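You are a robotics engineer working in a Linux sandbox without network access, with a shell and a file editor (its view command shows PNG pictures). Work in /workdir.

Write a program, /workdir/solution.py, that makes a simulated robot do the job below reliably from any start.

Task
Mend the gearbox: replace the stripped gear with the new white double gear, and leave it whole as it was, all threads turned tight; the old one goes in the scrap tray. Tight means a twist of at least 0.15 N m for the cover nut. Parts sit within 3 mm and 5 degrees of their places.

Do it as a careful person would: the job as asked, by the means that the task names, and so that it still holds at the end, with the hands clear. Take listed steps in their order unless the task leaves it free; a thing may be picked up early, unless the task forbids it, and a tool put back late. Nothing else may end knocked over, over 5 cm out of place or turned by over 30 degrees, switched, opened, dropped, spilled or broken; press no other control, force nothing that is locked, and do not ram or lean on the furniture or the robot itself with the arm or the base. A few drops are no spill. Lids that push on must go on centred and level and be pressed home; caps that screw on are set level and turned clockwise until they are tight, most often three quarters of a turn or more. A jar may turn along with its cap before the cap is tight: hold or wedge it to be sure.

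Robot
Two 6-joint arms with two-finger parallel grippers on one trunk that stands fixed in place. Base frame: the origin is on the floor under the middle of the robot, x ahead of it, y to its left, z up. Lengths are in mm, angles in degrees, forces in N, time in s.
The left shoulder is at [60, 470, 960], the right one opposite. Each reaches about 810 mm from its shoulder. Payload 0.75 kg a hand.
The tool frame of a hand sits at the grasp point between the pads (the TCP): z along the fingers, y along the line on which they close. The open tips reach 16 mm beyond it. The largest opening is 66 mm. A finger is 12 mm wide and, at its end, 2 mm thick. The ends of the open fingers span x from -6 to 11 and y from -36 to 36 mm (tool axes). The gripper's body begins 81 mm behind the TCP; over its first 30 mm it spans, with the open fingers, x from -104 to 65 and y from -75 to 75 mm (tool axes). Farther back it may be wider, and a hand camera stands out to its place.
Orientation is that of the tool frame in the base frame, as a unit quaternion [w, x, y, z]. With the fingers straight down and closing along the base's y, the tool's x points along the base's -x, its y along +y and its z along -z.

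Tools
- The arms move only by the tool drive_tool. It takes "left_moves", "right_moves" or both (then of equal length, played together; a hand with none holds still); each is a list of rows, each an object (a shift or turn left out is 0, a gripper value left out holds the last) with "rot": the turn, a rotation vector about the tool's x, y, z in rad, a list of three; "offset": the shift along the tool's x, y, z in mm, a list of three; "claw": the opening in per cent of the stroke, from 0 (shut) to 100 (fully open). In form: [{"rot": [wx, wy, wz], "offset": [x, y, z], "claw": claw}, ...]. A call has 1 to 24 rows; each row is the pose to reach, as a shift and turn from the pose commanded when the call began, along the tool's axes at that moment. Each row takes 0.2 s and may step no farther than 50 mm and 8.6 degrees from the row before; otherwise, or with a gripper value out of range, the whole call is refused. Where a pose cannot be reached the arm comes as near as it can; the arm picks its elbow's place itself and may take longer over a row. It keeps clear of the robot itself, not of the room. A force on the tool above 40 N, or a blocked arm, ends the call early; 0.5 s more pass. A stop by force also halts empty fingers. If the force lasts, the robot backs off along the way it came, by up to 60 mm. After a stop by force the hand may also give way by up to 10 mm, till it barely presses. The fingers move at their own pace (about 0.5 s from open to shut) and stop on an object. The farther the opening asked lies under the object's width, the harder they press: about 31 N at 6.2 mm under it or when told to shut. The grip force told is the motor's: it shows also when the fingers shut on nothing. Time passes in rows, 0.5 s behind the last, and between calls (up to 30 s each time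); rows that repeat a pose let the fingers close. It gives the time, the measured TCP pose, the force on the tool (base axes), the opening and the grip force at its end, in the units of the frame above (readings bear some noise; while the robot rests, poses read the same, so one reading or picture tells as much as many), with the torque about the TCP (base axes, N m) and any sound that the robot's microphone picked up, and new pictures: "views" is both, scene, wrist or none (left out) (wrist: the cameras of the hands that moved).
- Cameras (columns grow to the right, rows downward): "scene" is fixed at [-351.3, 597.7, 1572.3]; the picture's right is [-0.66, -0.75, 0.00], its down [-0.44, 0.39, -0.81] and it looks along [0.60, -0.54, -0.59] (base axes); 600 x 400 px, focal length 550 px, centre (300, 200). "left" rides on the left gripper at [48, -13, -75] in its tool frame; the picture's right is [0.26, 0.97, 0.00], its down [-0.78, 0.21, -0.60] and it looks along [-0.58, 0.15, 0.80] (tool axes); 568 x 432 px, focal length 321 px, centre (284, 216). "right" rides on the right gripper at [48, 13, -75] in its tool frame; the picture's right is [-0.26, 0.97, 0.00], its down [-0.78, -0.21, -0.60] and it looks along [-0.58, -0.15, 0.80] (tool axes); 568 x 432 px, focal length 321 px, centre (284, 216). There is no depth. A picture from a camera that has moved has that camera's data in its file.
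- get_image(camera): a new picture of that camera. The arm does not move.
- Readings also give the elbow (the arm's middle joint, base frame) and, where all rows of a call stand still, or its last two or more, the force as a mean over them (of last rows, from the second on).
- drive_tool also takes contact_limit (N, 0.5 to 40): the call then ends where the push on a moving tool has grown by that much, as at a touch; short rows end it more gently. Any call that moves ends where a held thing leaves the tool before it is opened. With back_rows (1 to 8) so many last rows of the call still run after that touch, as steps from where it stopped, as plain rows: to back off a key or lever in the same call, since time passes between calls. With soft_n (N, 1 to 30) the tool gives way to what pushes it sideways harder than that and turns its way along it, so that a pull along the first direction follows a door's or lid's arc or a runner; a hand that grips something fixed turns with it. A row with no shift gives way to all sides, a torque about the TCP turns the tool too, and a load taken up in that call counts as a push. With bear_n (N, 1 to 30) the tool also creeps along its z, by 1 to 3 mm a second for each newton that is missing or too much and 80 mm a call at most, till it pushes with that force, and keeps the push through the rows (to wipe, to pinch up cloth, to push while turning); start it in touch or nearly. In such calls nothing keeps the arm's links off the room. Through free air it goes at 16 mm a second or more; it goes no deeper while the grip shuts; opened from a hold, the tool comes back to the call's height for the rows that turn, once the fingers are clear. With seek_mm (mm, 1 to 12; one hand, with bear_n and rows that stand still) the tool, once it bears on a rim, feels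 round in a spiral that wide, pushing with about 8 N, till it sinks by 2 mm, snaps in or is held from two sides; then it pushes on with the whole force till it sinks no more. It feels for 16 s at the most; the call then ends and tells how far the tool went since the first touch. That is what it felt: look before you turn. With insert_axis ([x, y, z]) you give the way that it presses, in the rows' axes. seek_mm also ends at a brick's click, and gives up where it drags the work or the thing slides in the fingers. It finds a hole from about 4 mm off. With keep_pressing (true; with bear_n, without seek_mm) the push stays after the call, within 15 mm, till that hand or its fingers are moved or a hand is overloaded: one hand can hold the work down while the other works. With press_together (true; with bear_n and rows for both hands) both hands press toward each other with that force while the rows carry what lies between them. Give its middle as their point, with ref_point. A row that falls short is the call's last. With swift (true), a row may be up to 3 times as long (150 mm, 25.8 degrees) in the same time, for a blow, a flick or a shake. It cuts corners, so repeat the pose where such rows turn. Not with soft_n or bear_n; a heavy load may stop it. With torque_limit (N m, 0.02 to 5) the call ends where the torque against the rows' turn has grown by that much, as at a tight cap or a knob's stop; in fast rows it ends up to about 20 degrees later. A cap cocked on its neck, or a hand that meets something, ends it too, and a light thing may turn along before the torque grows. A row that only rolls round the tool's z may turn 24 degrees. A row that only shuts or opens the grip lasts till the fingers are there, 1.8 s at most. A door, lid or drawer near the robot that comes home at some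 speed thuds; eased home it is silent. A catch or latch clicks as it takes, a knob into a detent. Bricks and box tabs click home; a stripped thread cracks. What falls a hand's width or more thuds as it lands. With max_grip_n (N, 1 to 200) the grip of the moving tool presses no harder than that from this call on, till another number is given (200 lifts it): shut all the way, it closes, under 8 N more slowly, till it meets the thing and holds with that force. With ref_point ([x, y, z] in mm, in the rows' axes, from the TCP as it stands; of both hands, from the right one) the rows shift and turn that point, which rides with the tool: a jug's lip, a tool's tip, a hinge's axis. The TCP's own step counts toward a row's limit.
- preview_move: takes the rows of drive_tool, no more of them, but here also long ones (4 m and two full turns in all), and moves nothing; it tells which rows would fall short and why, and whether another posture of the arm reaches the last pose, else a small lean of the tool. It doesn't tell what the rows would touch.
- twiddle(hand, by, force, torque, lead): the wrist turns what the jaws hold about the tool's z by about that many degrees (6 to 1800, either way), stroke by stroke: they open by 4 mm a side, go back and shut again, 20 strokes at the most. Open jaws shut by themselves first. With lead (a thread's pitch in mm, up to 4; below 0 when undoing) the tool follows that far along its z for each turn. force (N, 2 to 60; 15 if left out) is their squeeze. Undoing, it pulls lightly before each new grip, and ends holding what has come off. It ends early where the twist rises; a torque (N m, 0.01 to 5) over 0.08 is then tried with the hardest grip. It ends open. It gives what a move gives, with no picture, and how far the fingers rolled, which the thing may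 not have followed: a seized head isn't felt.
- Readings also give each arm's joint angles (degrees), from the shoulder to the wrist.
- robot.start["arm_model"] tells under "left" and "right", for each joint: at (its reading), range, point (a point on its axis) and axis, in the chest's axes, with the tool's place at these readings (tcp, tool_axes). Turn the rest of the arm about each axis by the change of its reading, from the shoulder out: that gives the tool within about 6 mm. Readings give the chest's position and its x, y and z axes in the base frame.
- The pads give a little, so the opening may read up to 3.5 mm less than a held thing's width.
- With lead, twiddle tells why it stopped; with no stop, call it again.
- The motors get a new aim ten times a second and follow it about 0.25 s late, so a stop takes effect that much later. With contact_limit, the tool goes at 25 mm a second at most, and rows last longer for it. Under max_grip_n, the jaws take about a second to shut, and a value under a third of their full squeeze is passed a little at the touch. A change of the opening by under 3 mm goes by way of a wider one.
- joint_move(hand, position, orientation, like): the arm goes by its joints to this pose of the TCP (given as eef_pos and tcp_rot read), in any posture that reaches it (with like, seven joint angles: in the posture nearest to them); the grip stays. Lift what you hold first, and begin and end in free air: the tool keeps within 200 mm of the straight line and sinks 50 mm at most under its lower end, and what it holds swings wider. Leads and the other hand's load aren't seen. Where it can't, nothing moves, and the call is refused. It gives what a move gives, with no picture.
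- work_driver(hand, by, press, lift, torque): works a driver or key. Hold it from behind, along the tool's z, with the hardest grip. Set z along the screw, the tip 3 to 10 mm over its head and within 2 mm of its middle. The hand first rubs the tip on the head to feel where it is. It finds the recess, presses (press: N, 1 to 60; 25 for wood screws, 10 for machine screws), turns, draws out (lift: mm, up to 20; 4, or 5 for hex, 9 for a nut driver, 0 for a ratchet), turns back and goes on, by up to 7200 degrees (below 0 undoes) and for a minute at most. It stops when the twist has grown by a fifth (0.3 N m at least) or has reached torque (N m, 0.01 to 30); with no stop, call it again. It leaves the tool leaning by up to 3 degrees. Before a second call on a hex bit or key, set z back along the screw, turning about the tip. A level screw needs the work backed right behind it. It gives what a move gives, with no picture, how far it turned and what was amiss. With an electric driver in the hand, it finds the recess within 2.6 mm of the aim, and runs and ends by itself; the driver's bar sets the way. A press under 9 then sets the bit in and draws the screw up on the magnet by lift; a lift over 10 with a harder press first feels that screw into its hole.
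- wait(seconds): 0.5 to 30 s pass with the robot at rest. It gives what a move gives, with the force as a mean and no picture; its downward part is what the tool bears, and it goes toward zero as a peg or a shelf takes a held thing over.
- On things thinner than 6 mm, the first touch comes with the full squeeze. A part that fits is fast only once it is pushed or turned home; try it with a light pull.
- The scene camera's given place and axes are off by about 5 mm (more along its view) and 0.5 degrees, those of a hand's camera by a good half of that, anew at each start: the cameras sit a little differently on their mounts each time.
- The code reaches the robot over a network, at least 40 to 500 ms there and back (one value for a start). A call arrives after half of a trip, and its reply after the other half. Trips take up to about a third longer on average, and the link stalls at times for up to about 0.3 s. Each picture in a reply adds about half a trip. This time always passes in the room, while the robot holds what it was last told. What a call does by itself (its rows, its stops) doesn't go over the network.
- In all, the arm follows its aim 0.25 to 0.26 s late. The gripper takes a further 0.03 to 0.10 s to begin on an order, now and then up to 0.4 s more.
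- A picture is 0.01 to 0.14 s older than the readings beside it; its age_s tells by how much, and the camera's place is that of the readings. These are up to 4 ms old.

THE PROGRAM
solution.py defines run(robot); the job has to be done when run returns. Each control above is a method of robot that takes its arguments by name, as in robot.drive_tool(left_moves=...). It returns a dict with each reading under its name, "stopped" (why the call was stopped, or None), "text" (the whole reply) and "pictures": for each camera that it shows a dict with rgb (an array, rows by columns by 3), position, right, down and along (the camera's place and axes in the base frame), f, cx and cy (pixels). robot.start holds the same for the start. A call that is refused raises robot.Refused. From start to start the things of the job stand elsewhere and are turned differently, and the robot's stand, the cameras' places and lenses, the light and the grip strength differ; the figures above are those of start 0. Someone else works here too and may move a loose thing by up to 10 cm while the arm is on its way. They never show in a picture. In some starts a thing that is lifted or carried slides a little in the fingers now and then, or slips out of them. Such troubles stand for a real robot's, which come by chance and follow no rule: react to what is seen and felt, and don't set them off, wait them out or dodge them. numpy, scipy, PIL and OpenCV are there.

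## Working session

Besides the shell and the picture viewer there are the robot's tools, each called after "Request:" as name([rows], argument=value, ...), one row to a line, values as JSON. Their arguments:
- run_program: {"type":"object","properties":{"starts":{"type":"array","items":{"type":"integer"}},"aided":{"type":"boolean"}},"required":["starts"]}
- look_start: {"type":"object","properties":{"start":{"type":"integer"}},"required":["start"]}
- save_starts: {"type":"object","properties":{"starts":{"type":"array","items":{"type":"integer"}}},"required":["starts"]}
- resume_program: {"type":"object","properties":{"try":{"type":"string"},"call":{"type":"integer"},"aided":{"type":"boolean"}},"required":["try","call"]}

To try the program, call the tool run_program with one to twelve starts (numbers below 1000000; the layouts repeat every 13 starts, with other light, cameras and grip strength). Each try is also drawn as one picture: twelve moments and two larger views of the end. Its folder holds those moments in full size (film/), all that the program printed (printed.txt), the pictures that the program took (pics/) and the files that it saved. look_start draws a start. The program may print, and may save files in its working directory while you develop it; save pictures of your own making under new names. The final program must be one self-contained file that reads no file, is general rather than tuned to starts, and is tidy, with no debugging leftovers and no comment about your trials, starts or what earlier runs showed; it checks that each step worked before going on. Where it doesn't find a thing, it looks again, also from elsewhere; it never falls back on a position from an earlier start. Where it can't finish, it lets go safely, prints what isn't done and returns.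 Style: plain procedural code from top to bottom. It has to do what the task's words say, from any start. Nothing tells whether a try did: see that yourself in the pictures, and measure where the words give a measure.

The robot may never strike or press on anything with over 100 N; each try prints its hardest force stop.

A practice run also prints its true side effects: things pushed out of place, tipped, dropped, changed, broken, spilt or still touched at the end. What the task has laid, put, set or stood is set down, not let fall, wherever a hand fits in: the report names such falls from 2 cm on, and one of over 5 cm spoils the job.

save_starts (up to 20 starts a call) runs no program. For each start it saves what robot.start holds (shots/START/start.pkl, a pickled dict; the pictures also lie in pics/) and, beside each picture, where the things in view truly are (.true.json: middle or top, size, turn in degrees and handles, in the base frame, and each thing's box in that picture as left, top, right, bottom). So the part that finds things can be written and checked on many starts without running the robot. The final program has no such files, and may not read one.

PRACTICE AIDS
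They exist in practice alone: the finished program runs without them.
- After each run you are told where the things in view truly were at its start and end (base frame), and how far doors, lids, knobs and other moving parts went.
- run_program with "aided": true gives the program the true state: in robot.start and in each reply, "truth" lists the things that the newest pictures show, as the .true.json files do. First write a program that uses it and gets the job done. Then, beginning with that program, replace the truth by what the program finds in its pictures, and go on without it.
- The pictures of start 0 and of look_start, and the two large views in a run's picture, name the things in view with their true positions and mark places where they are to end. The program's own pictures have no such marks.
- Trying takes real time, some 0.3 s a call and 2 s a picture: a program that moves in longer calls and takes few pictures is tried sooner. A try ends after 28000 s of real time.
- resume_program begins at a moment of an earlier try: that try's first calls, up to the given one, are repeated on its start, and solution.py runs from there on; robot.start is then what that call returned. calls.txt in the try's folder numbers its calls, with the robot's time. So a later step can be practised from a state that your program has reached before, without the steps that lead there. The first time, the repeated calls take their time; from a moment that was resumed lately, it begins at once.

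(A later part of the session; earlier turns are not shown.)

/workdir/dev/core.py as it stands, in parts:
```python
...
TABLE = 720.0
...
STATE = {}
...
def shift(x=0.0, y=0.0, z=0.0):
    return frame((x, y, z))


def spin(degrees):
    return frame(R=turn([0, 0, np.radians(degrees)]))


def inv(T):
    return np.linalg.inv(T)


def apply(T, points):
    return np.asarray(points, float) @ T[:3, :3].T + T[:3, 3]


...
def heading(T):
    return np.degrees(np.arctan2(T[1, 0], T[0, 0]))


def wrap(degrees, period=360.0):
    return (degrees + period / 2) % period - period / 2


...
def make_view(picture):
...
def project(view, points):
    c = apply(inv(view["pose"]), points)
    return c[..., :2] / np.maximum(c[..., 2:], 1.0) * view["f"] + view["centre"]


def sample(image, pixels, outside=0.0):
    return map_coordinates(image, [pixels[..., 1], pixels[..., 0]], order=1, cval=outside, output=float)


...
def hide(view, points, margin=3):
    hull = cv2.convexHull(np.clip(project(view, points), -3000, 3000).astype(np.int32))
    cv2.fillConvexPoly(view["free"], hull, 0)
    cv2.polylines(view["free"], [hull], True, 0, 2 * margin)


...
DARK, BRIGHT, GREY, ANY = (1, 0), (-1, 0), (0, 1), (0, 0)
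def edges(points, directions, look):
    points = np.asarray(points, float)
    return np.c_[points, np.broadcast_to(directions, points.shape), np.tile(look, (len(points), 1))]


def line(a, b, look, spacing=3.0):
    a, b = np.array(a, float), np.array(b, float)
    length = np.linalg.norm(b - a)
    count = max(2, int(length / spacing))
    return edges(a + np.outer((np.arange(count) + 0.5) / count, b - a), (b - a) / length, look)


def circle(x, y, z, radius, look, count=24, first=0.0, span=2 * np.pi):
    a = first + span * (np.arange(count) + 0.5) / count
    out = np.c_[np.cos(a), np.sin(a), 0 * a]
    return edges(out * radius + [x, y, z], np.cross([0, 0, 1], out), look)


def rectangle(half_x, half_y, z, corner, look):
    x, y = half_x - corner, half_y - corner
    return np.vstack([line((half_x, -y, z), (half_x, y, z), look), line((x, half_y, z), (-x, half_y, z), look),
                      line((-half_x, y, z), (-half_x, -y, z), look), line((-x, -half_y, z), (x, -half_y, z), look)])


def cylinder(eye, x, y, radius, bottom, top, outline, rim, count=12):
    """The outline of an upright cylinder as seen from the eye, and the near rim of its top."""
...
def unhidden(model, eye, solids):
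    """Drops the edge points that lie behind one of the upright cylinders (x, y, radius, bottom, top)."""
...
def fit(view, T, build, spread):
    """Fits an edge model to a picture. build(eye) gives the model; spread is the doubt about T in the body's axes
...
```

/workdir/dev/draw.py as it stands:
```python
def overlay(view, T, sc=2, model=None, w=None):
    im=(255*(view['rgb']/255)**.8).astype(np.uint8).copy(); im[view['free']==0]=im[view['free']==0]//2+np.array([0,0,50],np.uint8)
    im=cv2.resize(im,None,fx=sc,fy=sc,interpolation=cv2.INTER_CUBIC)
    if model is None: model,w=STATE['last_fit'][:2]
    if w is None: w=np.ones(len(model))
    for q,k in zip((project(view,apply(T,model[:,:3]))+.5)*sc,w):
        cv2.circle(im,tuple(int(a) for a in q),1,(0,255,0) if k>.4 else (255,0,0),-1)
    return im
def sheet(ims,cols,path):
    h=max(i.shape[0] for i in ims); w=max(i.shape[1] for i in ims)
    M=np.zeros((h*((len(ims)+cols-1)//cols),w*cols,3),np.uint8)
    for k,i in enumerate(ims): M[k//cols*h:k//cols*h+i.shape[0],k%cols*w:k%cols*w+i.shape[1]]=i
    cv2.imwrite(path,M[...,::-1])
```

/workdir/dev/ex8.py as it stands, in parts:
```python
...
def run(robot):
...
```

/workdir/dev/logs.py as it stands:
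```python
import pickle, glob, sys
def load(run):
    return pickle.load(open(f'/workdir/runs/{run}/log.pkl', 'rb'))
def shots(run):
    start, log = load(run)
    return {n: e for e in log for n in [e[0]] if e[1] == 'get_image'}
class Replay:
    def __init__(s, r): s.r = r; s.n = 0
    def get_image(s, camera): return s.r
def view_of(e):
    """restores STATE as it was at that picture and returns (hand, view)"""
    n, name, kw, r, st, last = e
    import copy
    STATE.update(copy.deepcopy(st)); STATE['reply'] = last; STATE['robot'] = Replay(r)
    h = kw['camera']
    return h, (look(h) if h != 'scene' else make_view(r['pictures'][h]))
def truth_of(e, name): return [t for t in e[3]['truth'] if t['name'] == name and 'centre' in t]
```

```bash
cd /workdir; cat > dev/crp.py <<'E'
import sys; sys.path.insert(0,'/workdir/dev')
from logs import shots
from PIL import Image, ImageDraw
# crp.py cols scale run:n:x0,y0,x1,y1 ...  -> /tmp/a.png
cols, sc = int(sys.argv[1]), float(sys.argv[2]); ims=[]; C={}
for a in sys.argv[3:]:
    p=a.split(':'); run=p[0]; S=C.setdefault(run,None) or shots(run); C[run]=S
    for n in p[1].split(','):
        e=S[int(n)]; im=Image.fromarray(e[3]['pictures'][e[2]['camera']]['rgb'])
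        b=list(map(int,p[2].split(','))) if len(p)>2 else [0,0,im.width,im.height]
        im=im.crop(b); im=im.point(lambda v:255*(v/255)**.8).resize((int(im.width*sc),int(im.height*sc)),Image.BICUBIC)
        ImageDraw.Draw(im).text((3,3),run[4:]+' '+n,fill=(255,255,0)); ims.append(im)
w=max(i.width for i in ims);h=max(i.height for i in ims)
M=Image.new('RGB',(w*cols,h*((len(ims)+cols-1)//cols)))
for k,i in enumerate(ims): M.paste(i,(k%cols*w,k//cols*h))
M.save('/tmp/a.png')
E
grep -n "r travel<run" runs/012_start6/trace.txt | cut -c1-50; python dev/crp.py 2 2.2 012_start0:189:100,0,450,200 012_start0:173:200,0,550,200 012_start6:191:100,0,450,200 012_start0:128:150,100,500,340
```

```text
195:188 t=270 r travel<run [392.   25.7 877.2] off
199:192 t=274 r travel<run [ 317.1 -140.5  865.6] 
```

View /tmp/a.png

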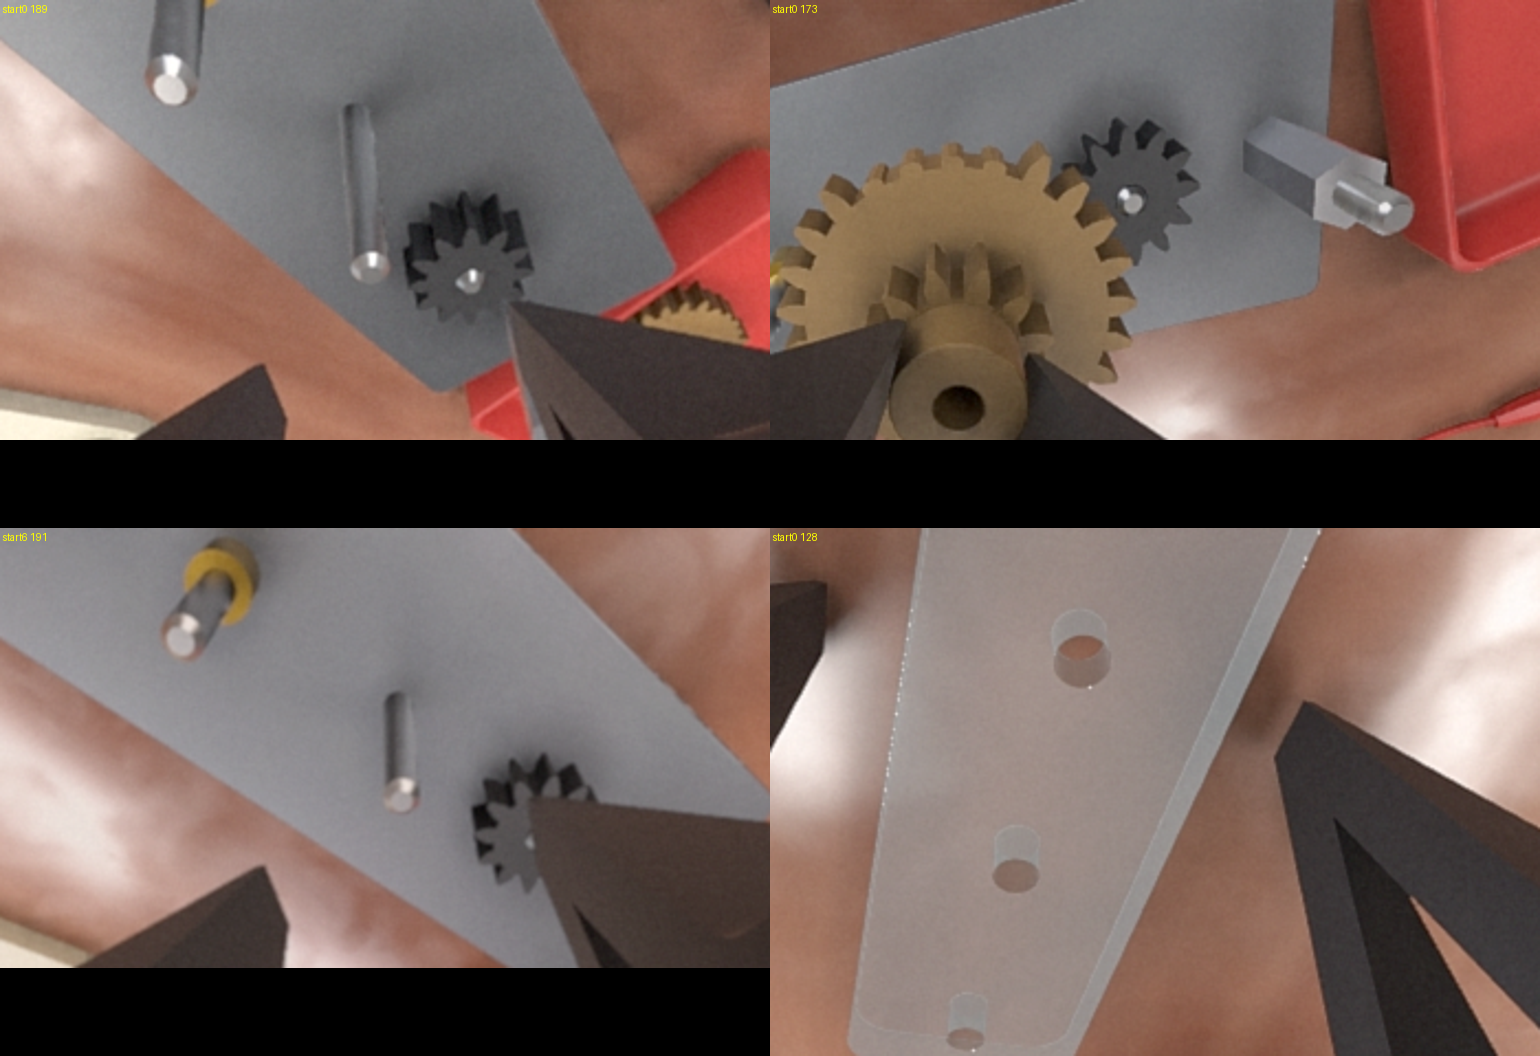

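```bash
cd /workdir; python dev/crp.py 3 0.9 012_start0:3,4,5 012_start3:3,4,5
```

```text
(no output)
```

View /tmp/a.png

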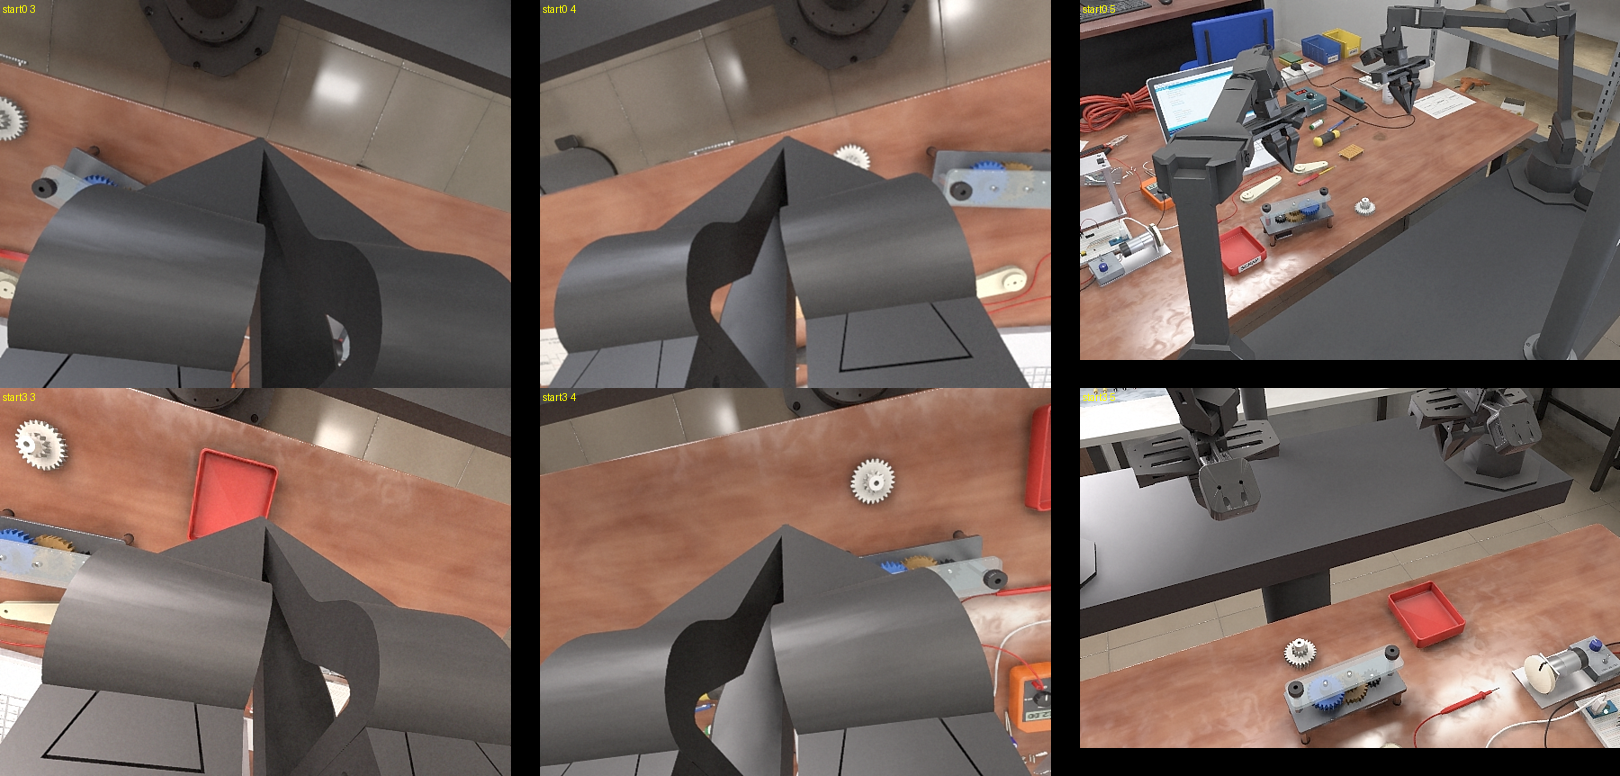

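```bash
cd /workdir; cat > /tmp/c.py <<'E'
exec(open('dev/core.py').read())
import pickle, json
np.set_printoptions(precision=2, suppress=True, linewidth=200)
rows={k:[] for k in ('wood','tray','white','blue','plate','nut','floor')}
for s in range(33):
    st=pickle.load(open(f'shots/{s}/start.pkl','rb'))
    v=make_view(st['pictures']['scene']); t={x['name']:x for x in json.load(open(f'shots/{s}/pics/000_scene.true.json'))['things'] if 'centre' in x}
    g=np.log(v['rgb']+12); F=np.dstack([g[...,0]-g[...,1],g[...,1]-g[...,2],g.mean(2)])
    def at(P):
        px=project(v,P); ok=(px>1).all(1)&(px[:,0]<598)&(px[:,1]<398)
        return np.median([sample(F[...,k],px[ok]) for k in range(3)],axis=1) if ok.any() else np.full(3,np.nan)
    if 'gearbox frame' not in t: continue
    B=shift(*t['gearbox frame']['centre'][:2],765)@spin(t['gearbox frame']['yaw'])
    ring=lambda c,r,z:circle(c[0],c[1],z,r,ANY,40)[:,:3]
    w=at(ring(B[:2,3],120,720)); rows['wood'].append(w)
    rel=lambda f:f-[0,0,w[2]]
    if 'scrap tray' in t: rows['tray'].append(rel(at(ring(t['scrap tray']['centre'],25,735))))
    if 'white double gear' in t: rows['white'].append(rel(at(ring(t['white double gear']['centre'],16,730))))
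    rows['blue'].append(rel(at(apply(B,ring([32,0],18,22)))))
    rows['plate'].append(rel(at(apply(B,[[u,0,44] for u in range(-60,-30,3)]))))
for k,r in rows.items():
    if r: print(k, np.nanpercentile(np.array(r),[3,15,50,85,97],axis=0).T.round(2).tolist())
E
python /tmp/c.py
```

```text
wood [[0.1, 0.19, 0.32, 0.36, 0.39], [0.06, 0.08, 0.15, 0.22, 0.24], [4.6, 4.74, 4.87, 5.02, 5.12]]
tray [[0.73, 0.76, 0.85, 1.01, 1.04], [-0.01, 0.01, 0.05, 0.11, 0.11], [-0.3, -0.18, -0.0, 0.09, 0.13]]
white [[-0.04, -0.01, 0.01, 0.04, 0.07], [-0.01, 0.0, 0.04, 0.09, 0.09], [0.13, 0.21, 0.41, 0.56, 0.63]]
blue [[-0.16, -0.12, -0.09, -0.05, -0.02], [-0.19, -0.15, -0.12, -0.05, -0.01], [0.03, 0.08, 0.24, 0.38, 0.47]]
plate [[-0.09, -0.07, -0.02, 0.01, 0.05], [-0.04, -0.02, 0.0, 0.04, 0.07], [0.15, 0.19, 0.31, 0.39, 0.56]]
```

```bash
cd /workdir; cat > dev/models.py <<'E'


# ---------------------------------------------------------------- the parts
# Gearbox frame: origin in the middle of the plate's top, x toward the blue gear's end, z up.
# Loose parts have their origin in the middle of their underside.

PLATE = TABLE + 45.0
STUD_X, MIDDLE_X, BLUE_X, PINION_X = 76.0, -6.0, 32.0, -44.0
COVER_TOP, HUB_TOP, SHAFT_TOP, STUD_TOP = 44.5, 35.6, 42.0, 53.0
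SEATS = {"left nut": (-STUD_X, COVER_TOP), "right nut": (STUD_X, COVER_TOP), "cover": (0.0, COVER_TOP - 8),
         "blue gear": (BLUE_X, 11.6), "stripped gear": (MIDDLE_X, 0.6), "white gear": (MIDDLE_X, 0.6)}
HEIGHTS = {"nut": 14.1, "cover": 8.0, "blue gear": 24.0, "stripped gear": 35.0, "white gear": 35.0, "tray": 28.0}


def kind(name):
    return "nut" if name.endswith("nut") else name


def nut_edges(eye, x=0.0, z=0.0):
    return np.vstack([cylinder(eye, x, 0, 10.45, z + 3.9, z + 14.1, DARK, BRIGHT, 16),
                      circle(x, 0, z + 14.1, 3.1, DARK, 10)])


def gear_edges(eye, height):
    tooth = np.array([[25.2, -1.55, 10], [27.0, -0.95, 10], [27.9, 0, 10], [27.0, 0.95, 10], [25.2, 1.55, 10]])
    ways = np.array([[0.98, 0.2, 0], [0.9, 0.43, 0], [0, 1, 0], [-0.9, 0.43, 0], [-0.98, 0.2, 0]])
    wheel = np.vstack([edges(apply(spin(a), tooth), apply(spin(a), ways), ANY) for a in np.arange(26) * 360 / 26])
    solids = [(0, 0, 9.5, 10, height)] + [(0, 0, 13.5, 10, 22)] * (height > 30)
    return np.vstack([unhidden(wheel, eye, solids), circle(0, 0, height, 8.9, ANY, 36),
                      circle(0, 0, height, 3.3, DARK, 20)])


def cover_edges(eye, z=0.0):
    outline = rectangle(88, 22, z + 8, 8, ANY)
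    near = ((eye - outline[:, :3]) * np.cross(outline[:, 3:6], [0, 0, 1])).sum(1) > 0
    outline[near, 2] = z
    holes = [circle(x, 0, z + 8, 3.4, ANY, 12) for x in (-STUD_X, MIDDLE_X, BLUE_X, STUD_X)]
    return np.vstack([outline] + holes)


def box_edges(eye):
    fitted = STATE["fitted"]
    model = [rectangle(88.2, 36.1, 0, 4, GREY)]
    solids = [(PINION_X, 0, 14, 1, 13)]
    for name in ("left nut", "right nut"):
        x = SEATS[name][0]
        solids.append((x, 0, 5.5, 0, 36))
        if name in fitted:
            model.append(nut_edges(eye, x, COVER_TOP))
            solids.append((x, 0, 9.9, 49, 58))
        else:
            model.append(pin_edges(eye, x, COVER_TOP if "cover" in fitted else 38, STUD_TOP - 1.5))
    if "cover" in fitted:
        model.append(rectangle(88, 22, COVER_TOP, 8, ANY))
    for x, names in ((MIDDLE_X, {"stripped gear", "white gear"}), (BLUE_X, {"blue gear"})):
        if names & fitted:
            z = SEATS[min(names)][1]
            model.append(circle(x, 0, HUB_TOP, 8.9, ANY))
            solids.append((x, 0, 28, z, z + 10))
        if "cover" not in fitted:
            model.append(pin_edges(eye, x, HUB_TOP if names & fitted else 14, SHAFT_TOP - 1.2))
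    return unhidden(np.vstack(model), eye, solids)


def pin_edges(eye, x, bottom, top):
    return cylinder(eye, x, 0, 3.0, bottom, top, ANY, ANY, 6)


def part_edges(name, eye):
    if name == "gearbox":
        return box_edges(eye)
    if name == "tray":
        return rectangle(50, 60, 28, 8, (0, -1))
    if name == "cover":
        return cover_edges(eye)
    return nut_edges(eye) if kind(name) == "nut" else gear_edges(eye, HEIGHTS[name])


def finger_edges(width):
    corners = np.array([[11.66, 8.75, 0], [8.31, 2.23, 16], [9, 0, 16], [-1.4, 0, 16], [-6, 0, 0]]) + [0, width / 2, 0]
    return np.vstack([line(*(corners * [1, side, 1])[[a, b][::side]], DARK, 1.0)
                      for side in (1, -1) for a, b in ((0, 1), (2, 3), (3, 4))])
E
cat > dev/lab.py <<'E'
import sys; sys.path.insert(0,'/workdir/dev')
for f in ('core','models','motion','draw','logs'): exec(open(f'/workdir/dev/{f}.py').read())
np.set_printoptions(precision=1, suppress=True, linewidth=200)
def crop(im, view, P, sc, r=(150,120)):
    c=(project(view,P)*sc).astype(int); im=np.pad(im,((600,600),(600,600),(0,0)))
    c=np.clip(c,0,1500)+600; return im[c[1]-r[1]:c[1]+r[1],c[0]-r[0]:c[0]+r[0]]
def tilt_of(T): return np.degrees(np.cross([0,0,1],T[:3,2]))[:2]
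E
cat > /tmp/c.py <<'E'
exec(open('/workdir/dev/lab.py').read())
S=shots('012_start0'); ims=[]
def go(n,name,P=None,spread=(3,3,2,2,2,7)):
    h,v=view_of(S[n])
    if P is None: P=v['tool']@STATE[h]['holds']
    T,sh,c=fit(v,P,lambda e:part_edges(name,e),spread)
    print(n,name,'d',(inv(P)@T)[:3,3],tilt_of(T),'%.1f'%wrap(heading(T)-heading(P),360/26),'%.2f'%sh,c,'in tool',(inv(v['tool'])@T)[:3,3])
    ims.append(crop(overlay(v,T,2),v,apply(T,[0,0,10]),2,(220,200)))
go(145,'blue gear');go(149,'blue gear');go(151,'blue gear'); go(173,'stripped gear'); go(175,'stripped gear')
go(160,'blue gear',shift(459,329,720)); go(191,'white gear',shift(389,-131,720),(5,5,2,2,2,7)); go(193,'white gear',shift(389,-131,720),(5,5,2,2,2,7));go(195,'white gear',shift(389,-131,720),(5,5,2,2,2,7))
go(41,'nut',spread=(3,3,2,2,2,.1)); go(119,'cover',spread=(3,3,2,2,2,2)); go(130,'cover',shift(404,377,720)@spin(-100),(4,4,2,2,2,3))
sheet(ims,4,'/tmp/a.png')
E
python /tmp/c.py
```

```text
145 blue gear d [ 0.5 -0.1  0.5] [0.2 0.1] 2.2 0.70 116 in tool [ 4.6  0.1 27.4]
149 blue gear d [ 1.1 -0.1  0.2] [ 0.5 -0.1] 2.2 0.81 116 in tool [ 4.1  0.1 27.8]
151 blue gear d [ 1.1 -0.1  0.1] [-1.1 -1.5] 2.3 0.80 116 in tool [ 4.   0.2 27.8]
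173 stripped gear d [ 1.4 -0.2  0.1] [ 0.1 -0.6] 2.5 0.76 119 in tool [ 1.9  0.1 42.1]
175 stripped gear d [ 1.4 -0.2  0.1] [-0.9 -1.5] 2.5 0.78 119 in tool [ 1.9  0.1 42. ]
160 blue gear d [-4.5 -2.4  1.3] [0.6 2.3] -1.8 0.80 168 in tool [-2.9 -6.  54.4]
191 white gear d [-3.3  4.1  1. ] [ 0.4 -0.2] 3.6 0.85 60 in tool [ 62.    0.7 129.8]
193 white gear d [-5.2  2.5  2.5] [-2.5  1.2] 6.3 0.69 119 in tool [40.5  4.7 82.5]
195 white gear d [-3.6  4.7 -0.7] [-2.3 -3. ] 5.0 0.47 152 in tool [26.6  5.2 62.1]
41 nut d [ 2.9  1.1 -1.7] [1.9 3.2] -0.0 0.83 38 in tool [ 0.2  0.2 16.2]
119 cover d [ 1.1 -0.   1.5] [1.9 1. ] 0.5 0.86 110 in tool [ 2.4 -0.2 14.5]
130 cover d [-0.9 -0.4  0.9] [-0.5  1.3] -2.2 0.95 127 in tool [ 3.3  2.3 49.9]
```

View /tmp/a.png

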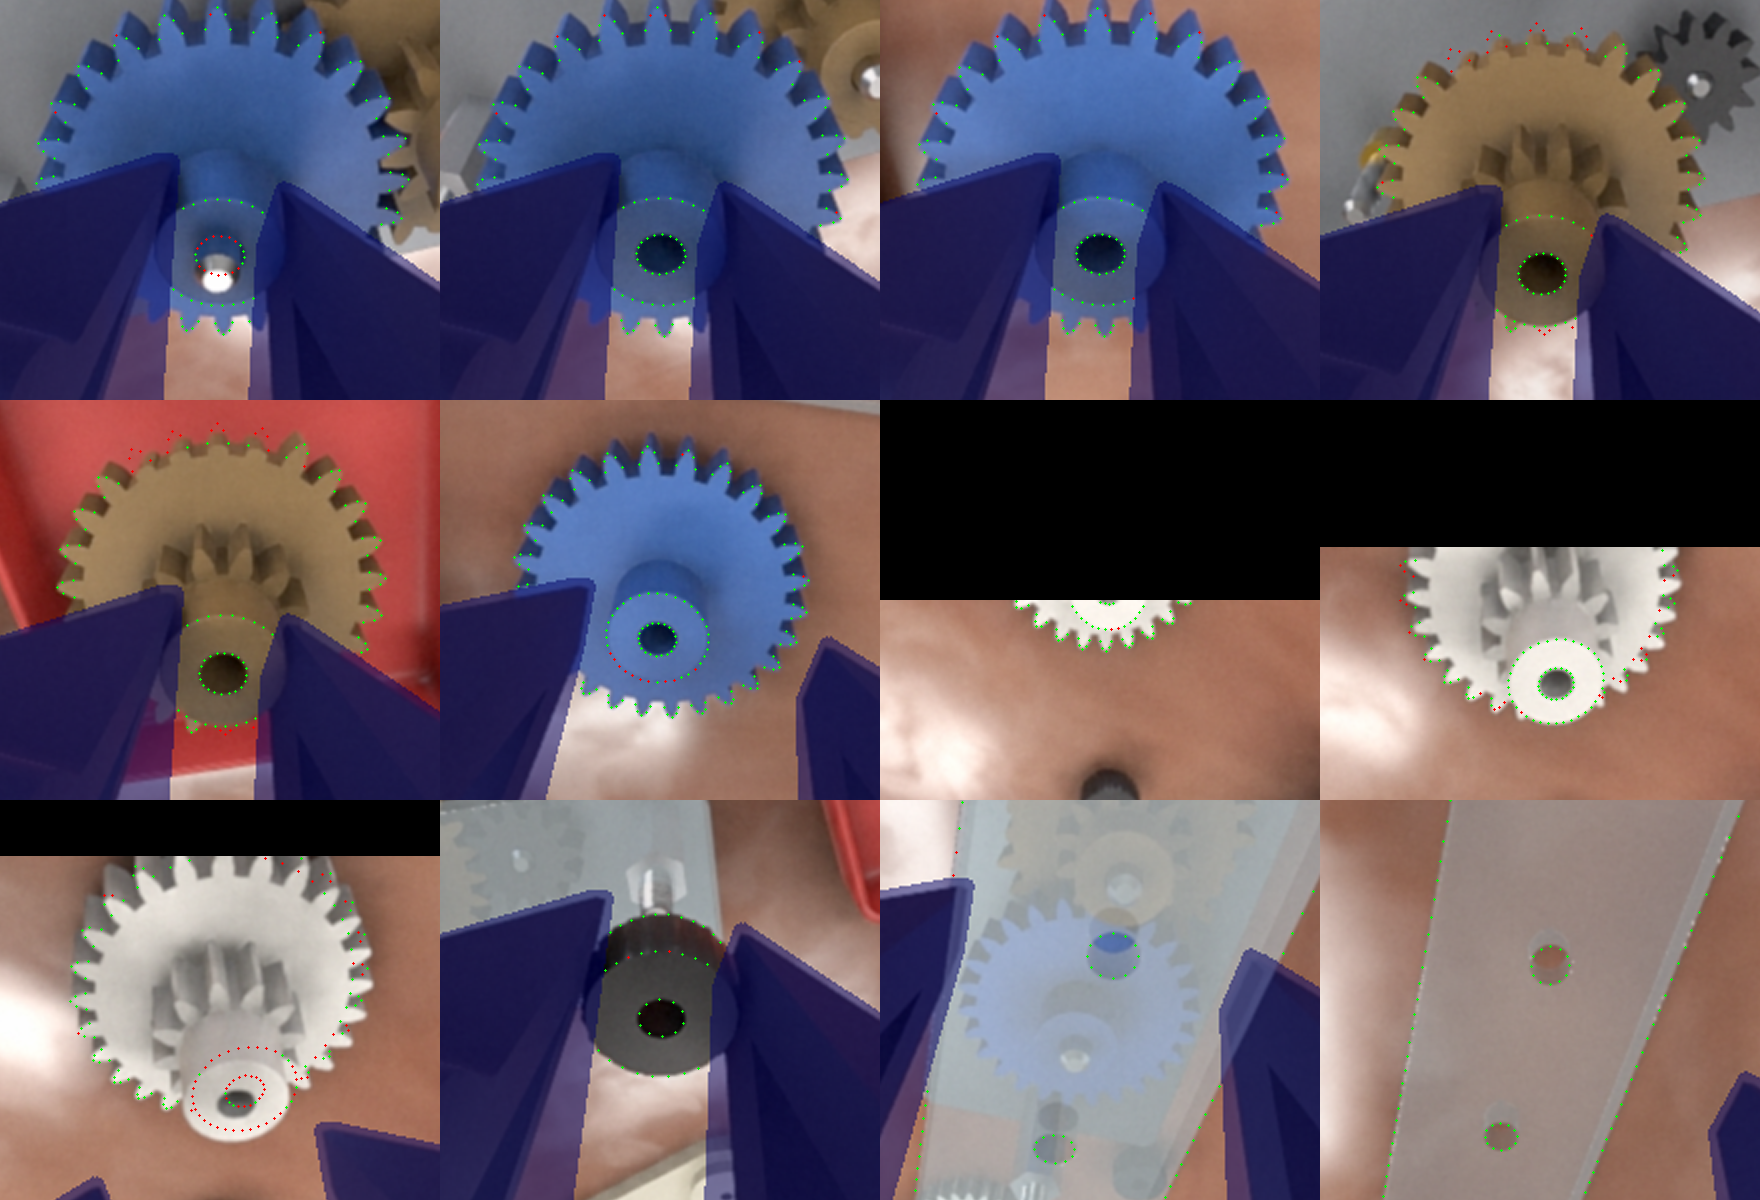

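```bash
cd /workdir; cat > dev/find.py <<'E'


# ---------------------------------------------------------------- finding things in a picture

def ramp(value, low, high):
    return np.clip((value - low) / (high - low), 0, 1)


def colour_map(view, colour):
    """How much each pixel has that colour, from 0 to 1."""
    logs = np.log(view["rgb"] + 12)
    warm, yellow, light = logs[..., 0] - logs[..., 1], logs[..., 1] - logs[..., 2], logs.mean(2)
    wood = ramp(warm, 0.16, 0.24) * ramp(warm, 0.68, 0.58) * ramp(warm - yellow, -0.02, 0.05)
    light = light - np.average(light, weights=wood + 1e-6)
    return {"wood": wood, "grey": ramp(warm, 0.22, 0.08), "pale": ramp(warm, 0.4, 0.1),
            "white": ramp(warm, 0.22, 0.08) * ramp(light, -0.1, 0.3), "dark": ramp(light, -0.15, -0.6),
            "red": ramp(warm, 0.45, 0.7) * ramp(yellow, 0.45, 0.3), "blue": ramp(warm + yellow, 0.0, -0.3),
            "brass": ramp(yellow - warm, 0.0, 0.15)}[colour]


def from_above(view, image, xs, ys, z):
    """The image as it falls on the level z, and where that is in view."""
    pixels = project(view, np.dstack([*np.meshgrid(xs, ys, indexing="ij"), np.full((len(xs), len(ys)), z)]))
    return sample(image, pixels), sample(view["free"], pixels) > 0.9


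def ring(x, radius, count):
    return circle(x, 0, 0, radius, ANY, count)[:, :2]


def grid(us, vs):
    return np.array([(u, v) for u in us for v in vs], float)


def template(name):
    """The colours of a thing as (colour, height, weight, points), and the turns at which to try them."""
    if name == "gearbox":
        us = np.linspace(-80, 80, 9)
        around = np.vstack([grid(us, (-46, 46)), grid((-98, 98), (-24, 0, 24))])
        patches = [("grey", PLATE, 1.0, grid(us, (-29, 29))), ("grey", PLATE, -0.7, around)]
        for part in STATE["fitted"] & {"left nut", "right nut"}:
            patches.append(("dark", PLATE + 56, 0.3, ring(SEATS[part][0], 6, 4)))
        if "blue gear" in STATE["fitted"]:
            patches.append(("blue", PLATE + 22, 0.5, ring(BLUE_X, 18, 8)))
        if "cover" not in STATE["fitted"]:
            patches.append(("dark", PLATE + 10, 0.15, ring(PINION_X, 8, 4)))
        return patches, np.arange(-180, 180, 6)
    if name == "tray":
        around = np.vstack([grid((-64, 64), (-40, 0, 40)), grid((-30, 0, 30), (-74, 74))])
        inside = grid((-40, -14, 14, 40), (-50, -17, 17, 50))
        return [("red", TABLE + 20, 1.0, inside), ("red", TABLE + 20, -0.8, around)], np.arange(-90, 90, 10)
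    if name == "cover":
        us = np.linspace(-81, 81, 10)
        around = np.vstack([grid(us, (-29, 29)), grid((-95, 95), (-14, -5, 5, 14))])
        inside = np.vstack([grid(us, (-15, 15)), grid((-81, 81), (-12, -4, 4, 12))])
        return [("pale", TABLE + 4, 1.0, inside), ("pale", TABLE + 4, -1.0, around)], np.arange(-90, 90, 5)
    if kind(name) == "nut":
        return [("dark", TABLE + 9, 1.0, ring(0, 6, 8)), ("dark", TABLE + 9, -1.0, ring(0, 21, 12))], [0]
    colour = {"white gear": "white", "blue gear": "blue", "stripped gear": "brass"}[name]
    return [(colour, TABLE + 10, 1.0, ring(0, 20, 16)), (colour, TABLE + 8, -1.0, ring(0, 35, 20))], [0]


def candidates(view, name, centre, within, count):
    """The places near the centre that have the thing's colours, best first, as (score, pose)."""
    cell, border = (3.0, 40) if within > 200 else (2.0, 56)
    half = int(within / cell)
    xs, ys = (c + cell * np.arange(-half - border, half + border + 1) for c in centre[:2])
    patches, yaws = template(name)
    scores = np.zeros((len(yaws), 2 * half + 1, 2 * half + 1), np.float32)
    for colour, z, weight, points in patches:
        value, seen = from_above(view, colour_map(view, colour), xs, ys, z)
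        layer = (gaussian_filter((value - 0.5) * seen, 2.0 / cell) * weight / len(points)).astype(np.float32)
        for score, yaw in zip(scores, yaws):
            for i, j in np.rint(points @ spin(yaw)[:2, :2].T / cell).astype(int) + border:
                score += layer[i:i + 2 * half + 1, j:j + 2 * half + 1]
    best, found = scores.max(0), []
    for _ in range(count):
        i, j = np.unravel_index(best.argmax(), best.shape)
        place = shift(xs[i + border], ys[j + border], PLATE if name == "gearbox" else TABLE)
        found.append((float(best[i, j]), place @ spin(yaws[scores[:, i, j].argmax()])))
        cv2.circle(best, (int(j), int(i)), int(20 / cell), -9.0, -1)
    return found
E
sed -i "s/('core','models','motion','draw','logs')/('core','models','find','motion','draw','logs')/" dev/lab.py
cat > /tmp/c.py <<'E'
exec(open('/workdir/dev/lab.py').read())
import json,time
STATE['fitted']={'left nut','right nut','cover','blue gear','stripped gear'}
N={'gearbox':'gearbox frame','white gear':'white double gear','tray':'scrap tray'}
for s in range(26):
    st=pickle.load(open(f'/workdir/shots/{s}/start.pkl','rb')); tr={}
    for k in (s%13,s%13+13):
      for c in ('scene','left','right'):
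        tr.update({x['name']:x for x in json.load(open(f'/workdir/shots/{k}/pics/000_{c}.true.json'))['things'] if 'centre' in x})
    v=make_view(st['pictures']['scene']); out='%2d'%s; t0=time.time()
    for name in N:
        out+=' | '
        for sc,P in candidates(v,name,(450,0),420,3):
            T,sh,c=fit(v,P,lambda e:part_edges(name,e),(3,3,3,1,1,7 if name=='white gear' else 3))
            t=tr.get(N[name]); ok=t and np.hypot(*(T[:2,3]-t['centre'][:2]))<22
            if ok and name=='gearbox' and abs(wrap(heading(T)-t['yaw']))>4: ok=False
            out+='%s%.2f/%.2f '%('*' if ok else ' ',sc,sh)
    print(out,'%.1fs'%(time.time()-t0))
E
python /tmp/c.py
```

```text
 0 | *0.80/0.71  0.70/0.20  0.69/0.20  | *0.88/0.76  0.72/0.55  0.71/0.47  | *0.77/0.66 *0.63/0.44 *0.58/0.66  0.6s
 1 | *0.67/0.84  0.45/0.29  0.44/0.26  | *0.86/0.82  0.64/0.24  0.62/0.36  | *0.85/0.93 *0.64/0.94 *0.61/0.74  0.5s
 2 | *0.96/0.84  0.73/0.41  0.72/0.43  |  0.67/0.33  0.67/0.29  0.48/0.51  | *0.88/0.83 *0.65/0.19 *0.59/0.15  0.5s
 3 | *0.76/0.85  0.53/0.23  0.53/0.28  | *0.96/0.93  0.51/0.35  0.51/0.41  | *0.86/0.72 *0.66/0.61 *0.63/0.73  0.5s
 4 | *0.81/0.84  0.45/0.47  0.44/0.38  | *0.90/0.73  0.68/0.29  0.65/0.33  | *0.86/0.91 *0.70/0.92 *0.57/0.49  0.5s
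 5 | *0.81/0.84  0.48/0.27  0.42/0.28  | *0.95/0.92  0.57/0.35  0.49/0.46  | *0.89/0.84  0.63/0.48 *0.57/0.20  0.5s
 6 | *0.80/0.77  0.51/0.24  0.49/0.22  | *0.99/0.85  0.67/0.25  0.67/0.34  | *0.89/0.88 *0.57/0.88  0.55/0.45  0.5s
 7 | *0.67/0.85  0.51/0.32  0.48/0.24  | *0.75/0.82  0.68/0.29  0.56/0.38  | *0.88/0.87 *0.65/0.52  0.63/0.56  0.5s
 8 | *0.73/0.72  0.71/0.37  0.58/0.31  |  0.60/0.50  0.53/0.26  0.52/0.44  | *0.75/0.65 *0.70/0.87 *0.67/0.65  0.5s
 9 | *0.84/0.70  0.62/0.37  0.62/0.44  |  0.69/0.46  0.68/0.47  0.53/0.52  | *0.77/0.67 *0.72/0.73 *0.64/0.60  0.5s
10 | *0.74/0.78  0.59/0.32  0.47/0.28  | *0.95/0.91  0.52/0.35  0.50/0.34  | *0.87/0.86 *0.69/0.74 *0.68/0.85  0.5s
11 | *0.65/0.73 *0.41/0.73  0.36/0.32  | *0.98/0.89  0.70/0.31  0.70/0.28  | *0.89/0.86 *0.65/0.63 *0.56/0.60  0.5s
12 | *0.76/0.80  0.59/0.24  0.58/0.24  | *0.98/0.91  0.54/0.33  0.49/0.41  | *0.90/0.84 *0.66/0.51 *0.64/0.48  0.5s
13 | *0.85/0.84  0.41/0.34 *0.31/0.57  | *0.96/0.89  0.65/0.28  0.64/0.28  | *0.90/0.98 *0.70/0.98  0.52/0.13  0.5s
14 | *1.01/0.69  0.60/0.53  0.56/0.26  | *0.97/0.90  0.71/0.36  0.70/0.37  |  0.82/0.69 *0.70/0.78  0.69/0.63  0.5s
15 | *0.82/0.81  0.38/0.31  0.36/0.35  | *0.97/0.79  0.68/0.32  0.68/0.30  | *0.90/0.82 *0.55/0.95 *0.54/0.15  0.5s
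16 |  0.56/0.47  0.51/0.34  0.49/0.29  | *0.98/0.87  0.62/0.27  0.56/0.53  | *0.88/0.85 *0.65/0.87  0.65/0.80  0.5s
17 | *0.74/0.67  0.60/0.46  0.57/0.40  |  0.72/0.42  0.70/0.45 *0.66/0.64  | *0.84/0.89  0.68/0.50 *0.57/0.59  0.6s
18 | *0.95/0.69 *0.39/0.69  0.37/0.34  | *0.82/0.84  0.69/0.27  0.67/0.37  | *0.90/0.82 *0.63/0.81 *0.55/0.84  0.6s
19 | *0.50/0.70  0.48/0.26  0.47/0.23  | *0.71/0.83  0.64/0.27  0.59/0.21  | *0.90/0.92 *0.67/0.67 *0.61/0.92  0.6s
20 | *0.63/0.85  0.42/0.32  0.42/0.34  |  0.69/0.27  0.55/0.36  0.51/0.43  | *0.89/0.71 *0.64/0.61 *0.63/0.58  0.5s
21 | *0.61/0.87  0.37/0.25  0.37/0.23  | *0.95/0.91  0.51/0.38  0.45/0.34  | *0.84/0.92 *0.61/0.75 *0.56/0.91  0.6s
22 | *0.86/0.70  0.83/0.46  0.72/0.39  |  0.70/0.47  0.68/0.42  0.54/0.46  |  0.85/0.53 *0.72/0.64  0.67/0.56  0.6s
23 | *1.14/0.73 *0.72/0.74  0.69/0.38  | *0.76/0.63  0.71/0.44  0.68/0.37  | *0.90/0.68 *0.64/0.65 *0.62/0.81  0.6s
24 |  0.65/0.24 *0.55/0.76  0.47/0.29  |  0.67/0.27 *0.58/0.84  0.40/0.48  | *0.89/0.91 *0.58/0.48 *0.58/0.90  0.6s
25 | *0.92/0.63  0.65/0.43  0.62/0.43  | *0.89/0.74  0.72/0.43  0.70/0.41  | *0.84/0.74 *0.69/0.72 *0.58/0.76  0.6s
```

```bash
cd /workdir; cat >> dev/find.py <<'E'


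def hide_part(view, name, T):
    """Masks what a held part hides. The clear cover only disturbs the view along its rim and at its holes."""
    height = HEIGHTS[kind(name)]
    if name == "cover":
        for us, vs in (((-88, 88), (22,)), ((-88, 88), (-22,)), ((88,), (-22, 22)), ((-88,), (-22, 22))):
            hide(view, apply(T, [(u, v, z) for u in us for v in vs for z in (0, height)]), 3)
        solids = [(x, 3.4, height) for x in (-STUD_X, MIDDLE_X, BLUE_X, STUD_X)]
    else:
        solids = [(0, 11, height)] if kind(name) == "nut" else [(0, 28, 10), (0, 10, height)]
    for x, radius, top in solids:
        hide(view, apply(T, np.vstack([circle(x, 0, z, radius, ANY)[:, :3] for z in (0, top)])), 3)
E
cat > /tmp/c.py <<'E'
exec(open('/workdir/dev/lab.py').read())
ims=[]
for run in ('012_start0','012_start3','012_start6'):
  S=shots(run); k=0; prev=None
  order=['left nut','right nut','cover','blue gear','stripped gear']
  for n,e in S.items():
    if e[2]['camera']=='scene' or 'box' not in e[4]: continue
    h,v=view_of(e); G=STATE[h]['holds']
    if G is None: 
        if prev is not None: k+=1
        prev=None; continue
    prev=G; name=order[k]; B=STATE['box']
    if np.hypot(*(v['tool'][:2,3]-apply(B,[SEATS[name][0],0,0])[:2]))>20: continue
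    STATE['fitted']=set(order[k+1:])
    P,sh,c=fit(v,v['tool']@G,lambda e:part_edges(name,e),(2,2,2,1.5,1.5,7 if 'gear' in name else 1))
    hide_part(v,name,P)
    T,sh2,c2=fit(v,B,box_edges,(3,3,1.5,1,1,2))
    rel=inv(T)@P; tf=truth_of(e,'gearbox frame')
    print(run[-1],n,name,'%.2f'%sh,'box d',(inv(B)@T)[:3,3],tilt_of(T),'%.1f %.2f'%(heading(T)-heading(B),sh2),c2,'part-seat',rel[:3,3]-[SEATS[name][0],0,SEATS[name][1]],tilt_of(rel),'%.1f'%wrap(heading(rel),180) if name=='cover' else '')
    if name=='cover' and rel[2,3]>40: ims.append(overlay(v,T,1))
sheet(ims,3,'/tmp/a.png')
E
python /tmp/c.py
```

```text
0 37 left nut 0.87 box d [ 0.1  0.  -0.8] [-0.1  0.3] 0.0 0.78 113 part-seat [-0.2  2.8  5.2] [-2.7  0.5] 
0 39 left nut 0.86 box d [ 0.1 -0.4 -0.6] [-0.1  0.2] 0.1 0.78 111 part-seat [-1.4  0.3  9.1] [-3.3  0.9] 
0 41 left nut 0.83 box d [-1.1 -0.9 -0.4] [1.3 0. ] 0.4 0.63 164 part-seat [-1.7  1.1 26.2] [-3.  -0.4] 
0 86 right nut 0.76 box d [ 0.3 -0.2  1.7] [ 0.1 -0.1] -0.5 0.93 74 part-seat [-0.8  0.5  4.5] [0.8 0.9] 
0 88 right nut 0.73 box d [ 0.3 -0.2  1.5] [0.1 0. ] -0.4 0.92 77 part-seat [-1.9  0.3 18.4] [0.9 0.9] 
0 90 right nut 0.75 box d [ 0.4 -0.4  1.5] [0.1 0.2] -0.5 0.89 85 part-seat [-0.4 -0.4 30.9] [0.6 0.5] 
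0 115 cover 0.80 box d [ 0.5  0.2 -0.2] [-0.1 -0.5] 0.3 0.47 70 part-seat [0.3 0.6 0.8] [-0.4  0.2] -0.1
0 117 cover 0.79 box d [ 0.5 -0.1 -0.6] [-0.1 -0.2] -0.3 0.47 127 part-seat [-0.7  0.1  7.6] [-0.4  0.7] 0.3
0 119 cover 0.86 box d [ 0.7  0.3 -0.4] [-0.3 -0.4] 0.0 0.54 171 part-seat [-1.9 -2.6 25.5] [-2.   1.6] 0.4
0 145 blue gear 0.70 box d [-0.1  0.1 -0.1] [0.  0.2] -0.0 0.78 98 part-seat [-0.1  0.1  0.8] [0.1 0.2] 
0 147 blue gear 0.76 box d [-0.2 -0.9  0. ] [0.  0.1] -0.6 0.80 102 part-seat [-0.3 -0.3  4.4] [0.2 0.4] 
0 149 blue gear 0.81 box d [-0.  -1.4 -0.6] [0. 0.] -0.8 0.80 103 part-seat [-0.8  0.1 39. ] [-0.1  0.5] 
0 169 stripped gear 0.68 box d [-0.6 -0.   0.2] [-0.5 -0.2] -0.0 0.90 85 part-seat [0.4 0.3 0.3] [0.4 0.6] 
0 171 stripped gear 0.77 box d [-0.4 -0.1  0.1] [-0.5 -0.2] 0.1 0.88 90 part-seat [ 0.3 -0.1  6.3] [0.1 0.6] 
0 173 stripped gear 0.76 box d [-0.1  0.2  0.2] [-0.1 -0.3] 0.5 0.85 144 part-seat [-0.9 -1.5 49. ] [0.2 0.3] 
3 39 left nut 0.72 box d [0.1 0.  0.3] [ 0.  -0.2] -0.1 0.94 75 part-seat [0.2 1.2 4.5] [-1.1 -0.4] 
3 41 left nut 0.74 box d [-0.2 -0.1  1.1] [-1.4  0.1] -0.1 0.96 81 part-seat [ 2.2  1.4 17.1] [-0.9  1.1] 
3 43 left nut 0.72 box d [ 0.2 -0.3  1. ] [-1.4  0.2] -0.0 0.96 78 part-seat [ 0.3  0.  24.8] [-1.5  1.9] 
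3 84 right nut 0.77 box d [-0.  -0.6  3.6] [ 0.2 -0.3] -0.6 0.88 106 part-seat [-0.7  2.2  1. ] [-0.8 -1.1] 
3 86 right nut 0.78 box d [ 0.3 -0.6  0.6] [0.3 0.3] -0.6 0.89 107 part-seat [ 1.  -0.1 10.5] [-0.6 -1.7] 
3 88 right nut 0.73 box d [ 0.4 -1.3  1.2] [0.  0.3] -0.5 0.80 135 part-seat [ 0.9 -0.  28.4] [-0.6 -0.8] 
3 112 cover 0.71 box d [-0.6 -0.1 -0.7] [0.1 0.2] 0.8 0.47 146 part-seat [-1.4  0.4  0.8] [ 1.4 -0.6] -0.5
3 114 cover 0.72 box d [-0.2  0.2 -0.6] [0.1 0.3] 0.4 0.45 128 part-seat [-0.1 -0.9  5.1] [ 0.5 -0.8] -0.0
3 116 cover 0.73 box d [0.5 0.9 0.2] [-0.2 -0.2] 0.3 0.54 157 part-seat [ 2.4 -2.3 24.2] [-1.2 -0.7] -0.1
3 140 blue gear 0.65 box d [-0.1  0.2  1.1] [0.3 0.3] -0.1 0.77 90 part-seat [ 0.3 -0.2  0.8] [0.3 0.1] 
3 142 blue gear 0.73 box d [-0.2 -0.   1.4] [0.4 0.4] -0.1 0.77 89 part-seat [ 0.6 -0.4  4.7] [-1.1 -0.9] 
3 144 blue gear 0.74 box d [0.3 0.1 0.7] [0.3 0.6] -0.0 0.87 92 part-seat [ 1.  -1.7 43.4] [-1.1 -1. ] 
3 165 stripped gear 0.68 box d [-0.3 -0.   0.2] [-0.2 -0.1] -0.0 0.94 56 part-seat [-0.4 -0.3  0.2] [-0.4 -0. ] 
3 167 stripped gear 0.70 box d [-0.8 -0.2  0.3] [-0.2 -0.2] 0.1 0.95 54 part-seat [0.2 0.1 4.5] [-0.  -0.8] 
3 169 stripped gear 0.76 box d [-0.3 -0.5 -0.3] [ 0.1 -0.9] 0.1 0.94 54 part-seat [-2.8 -0.5 46.2] [-0.7 -0.7] 
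6 39 left nut 0.77 box d [-0.2 -0.2  0.2] [ 0. -1.] 0.0 0.90 83 part-seat [0.1 0.8 4.7] [-0.4 -0.4] 
6 41 left nut 0.77 box d [-0.2 -0.   0.4] [ 0.1 -1. ] 0.1 0.91 77 part-seat [-2.8 -0.7 11.6] [-0.6  0.7] 
6 43 left nut 0.76 box d [-0.4 -0.1  0.4] [ 0.2 -0.8] 0.1 0.91 85 part-seat [-2.6 -0.6 30.3] [-0.6  0.2] 
6 84 right nut 0.83 box d [-0.3 -0.1  0.2] [-0. -0.] -0.1 0.93 78 part-seat [-0.   1.9  3.7] [-0.7 -0.6] 
6 86 right nut 0.82 box d [ 0.4 -0.3  0.2] [-0.2 -0.1] -0.1 0.92 73 part-seat [ 2.  -0.   7.4] [-1.2 -0.9] 
6 88 right nut 0.83 box d [ 0.1 -0.7  1. ] [0.9 0.3] -0.1 0.93 83 part-seat [ 0.6  0.3 26.3] [-0.9 -2.2] 
6 113 cover 0.82 box d [ 1.  -0.4 -0.9] [-0.3  0.9] -0.7 0.35 112 part-seat [-0.1  0.4  2.7] [1.  0.3] 0.6
6 115 cover 0.79 box d [ 0.1 -0.4  0. ] [-0.1  0.2] -0.2 0.43 70 part-seat [-0.5 -0.1  3.1] [-0.3  0.6] 0.0
6 117 cover 0.83 box d [-0.2 -0.3  0.2] [-0.   0.2] -0.3 0.54 178 part-seat [-2.3 -1.5 24.7] [-0.1  1.2] 0.1
6 142 blue gear 0.70 box d [ 0.2 -0.3  0.1] [0.2 0.3] 0.1 0.79 79 part-seat [-0.3  0.   0.7] [ 0.5 -0. ] 
6 144 blue gear 0.73 box d [ 0.3 -0.5  0.3] [0.3 0.2] 0.2 0.81 79 part-seat [ 0.2 -0.2  4.8] [ 0.1 -0.1] 
6 146 blue gear 0.77 box d [ 0.2 -0.3  1.3] [ 0.3 -0. ] 0.0 0.82 85 part-seat [ 1.8 -1.7 40.2] [ 0.1 -0.4] 
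6 171 stripped gear 0.59 box d [ 0.5 -0.1 -0.1] [0.3 0.1] 0.2 0.92 57 part-seat [-0.6  0.3  0.1] [-0.4 -0.3] 
6 173 stripped gear 0.67 box d [ 0.3 -0.   0.1] [0.3 0. ] 0.2 0.93 59 part-seat [-0.7  0.   4.4] [-0.1 -0.4] 
6 175 stripped gear 0.68 box d [-0.  -0.5  0.8] [ 0.3 -0.1] 0.4 0.97 55 part-seat [-2.4 -0.3 48.6] [ 0.1 -0.5] 
```

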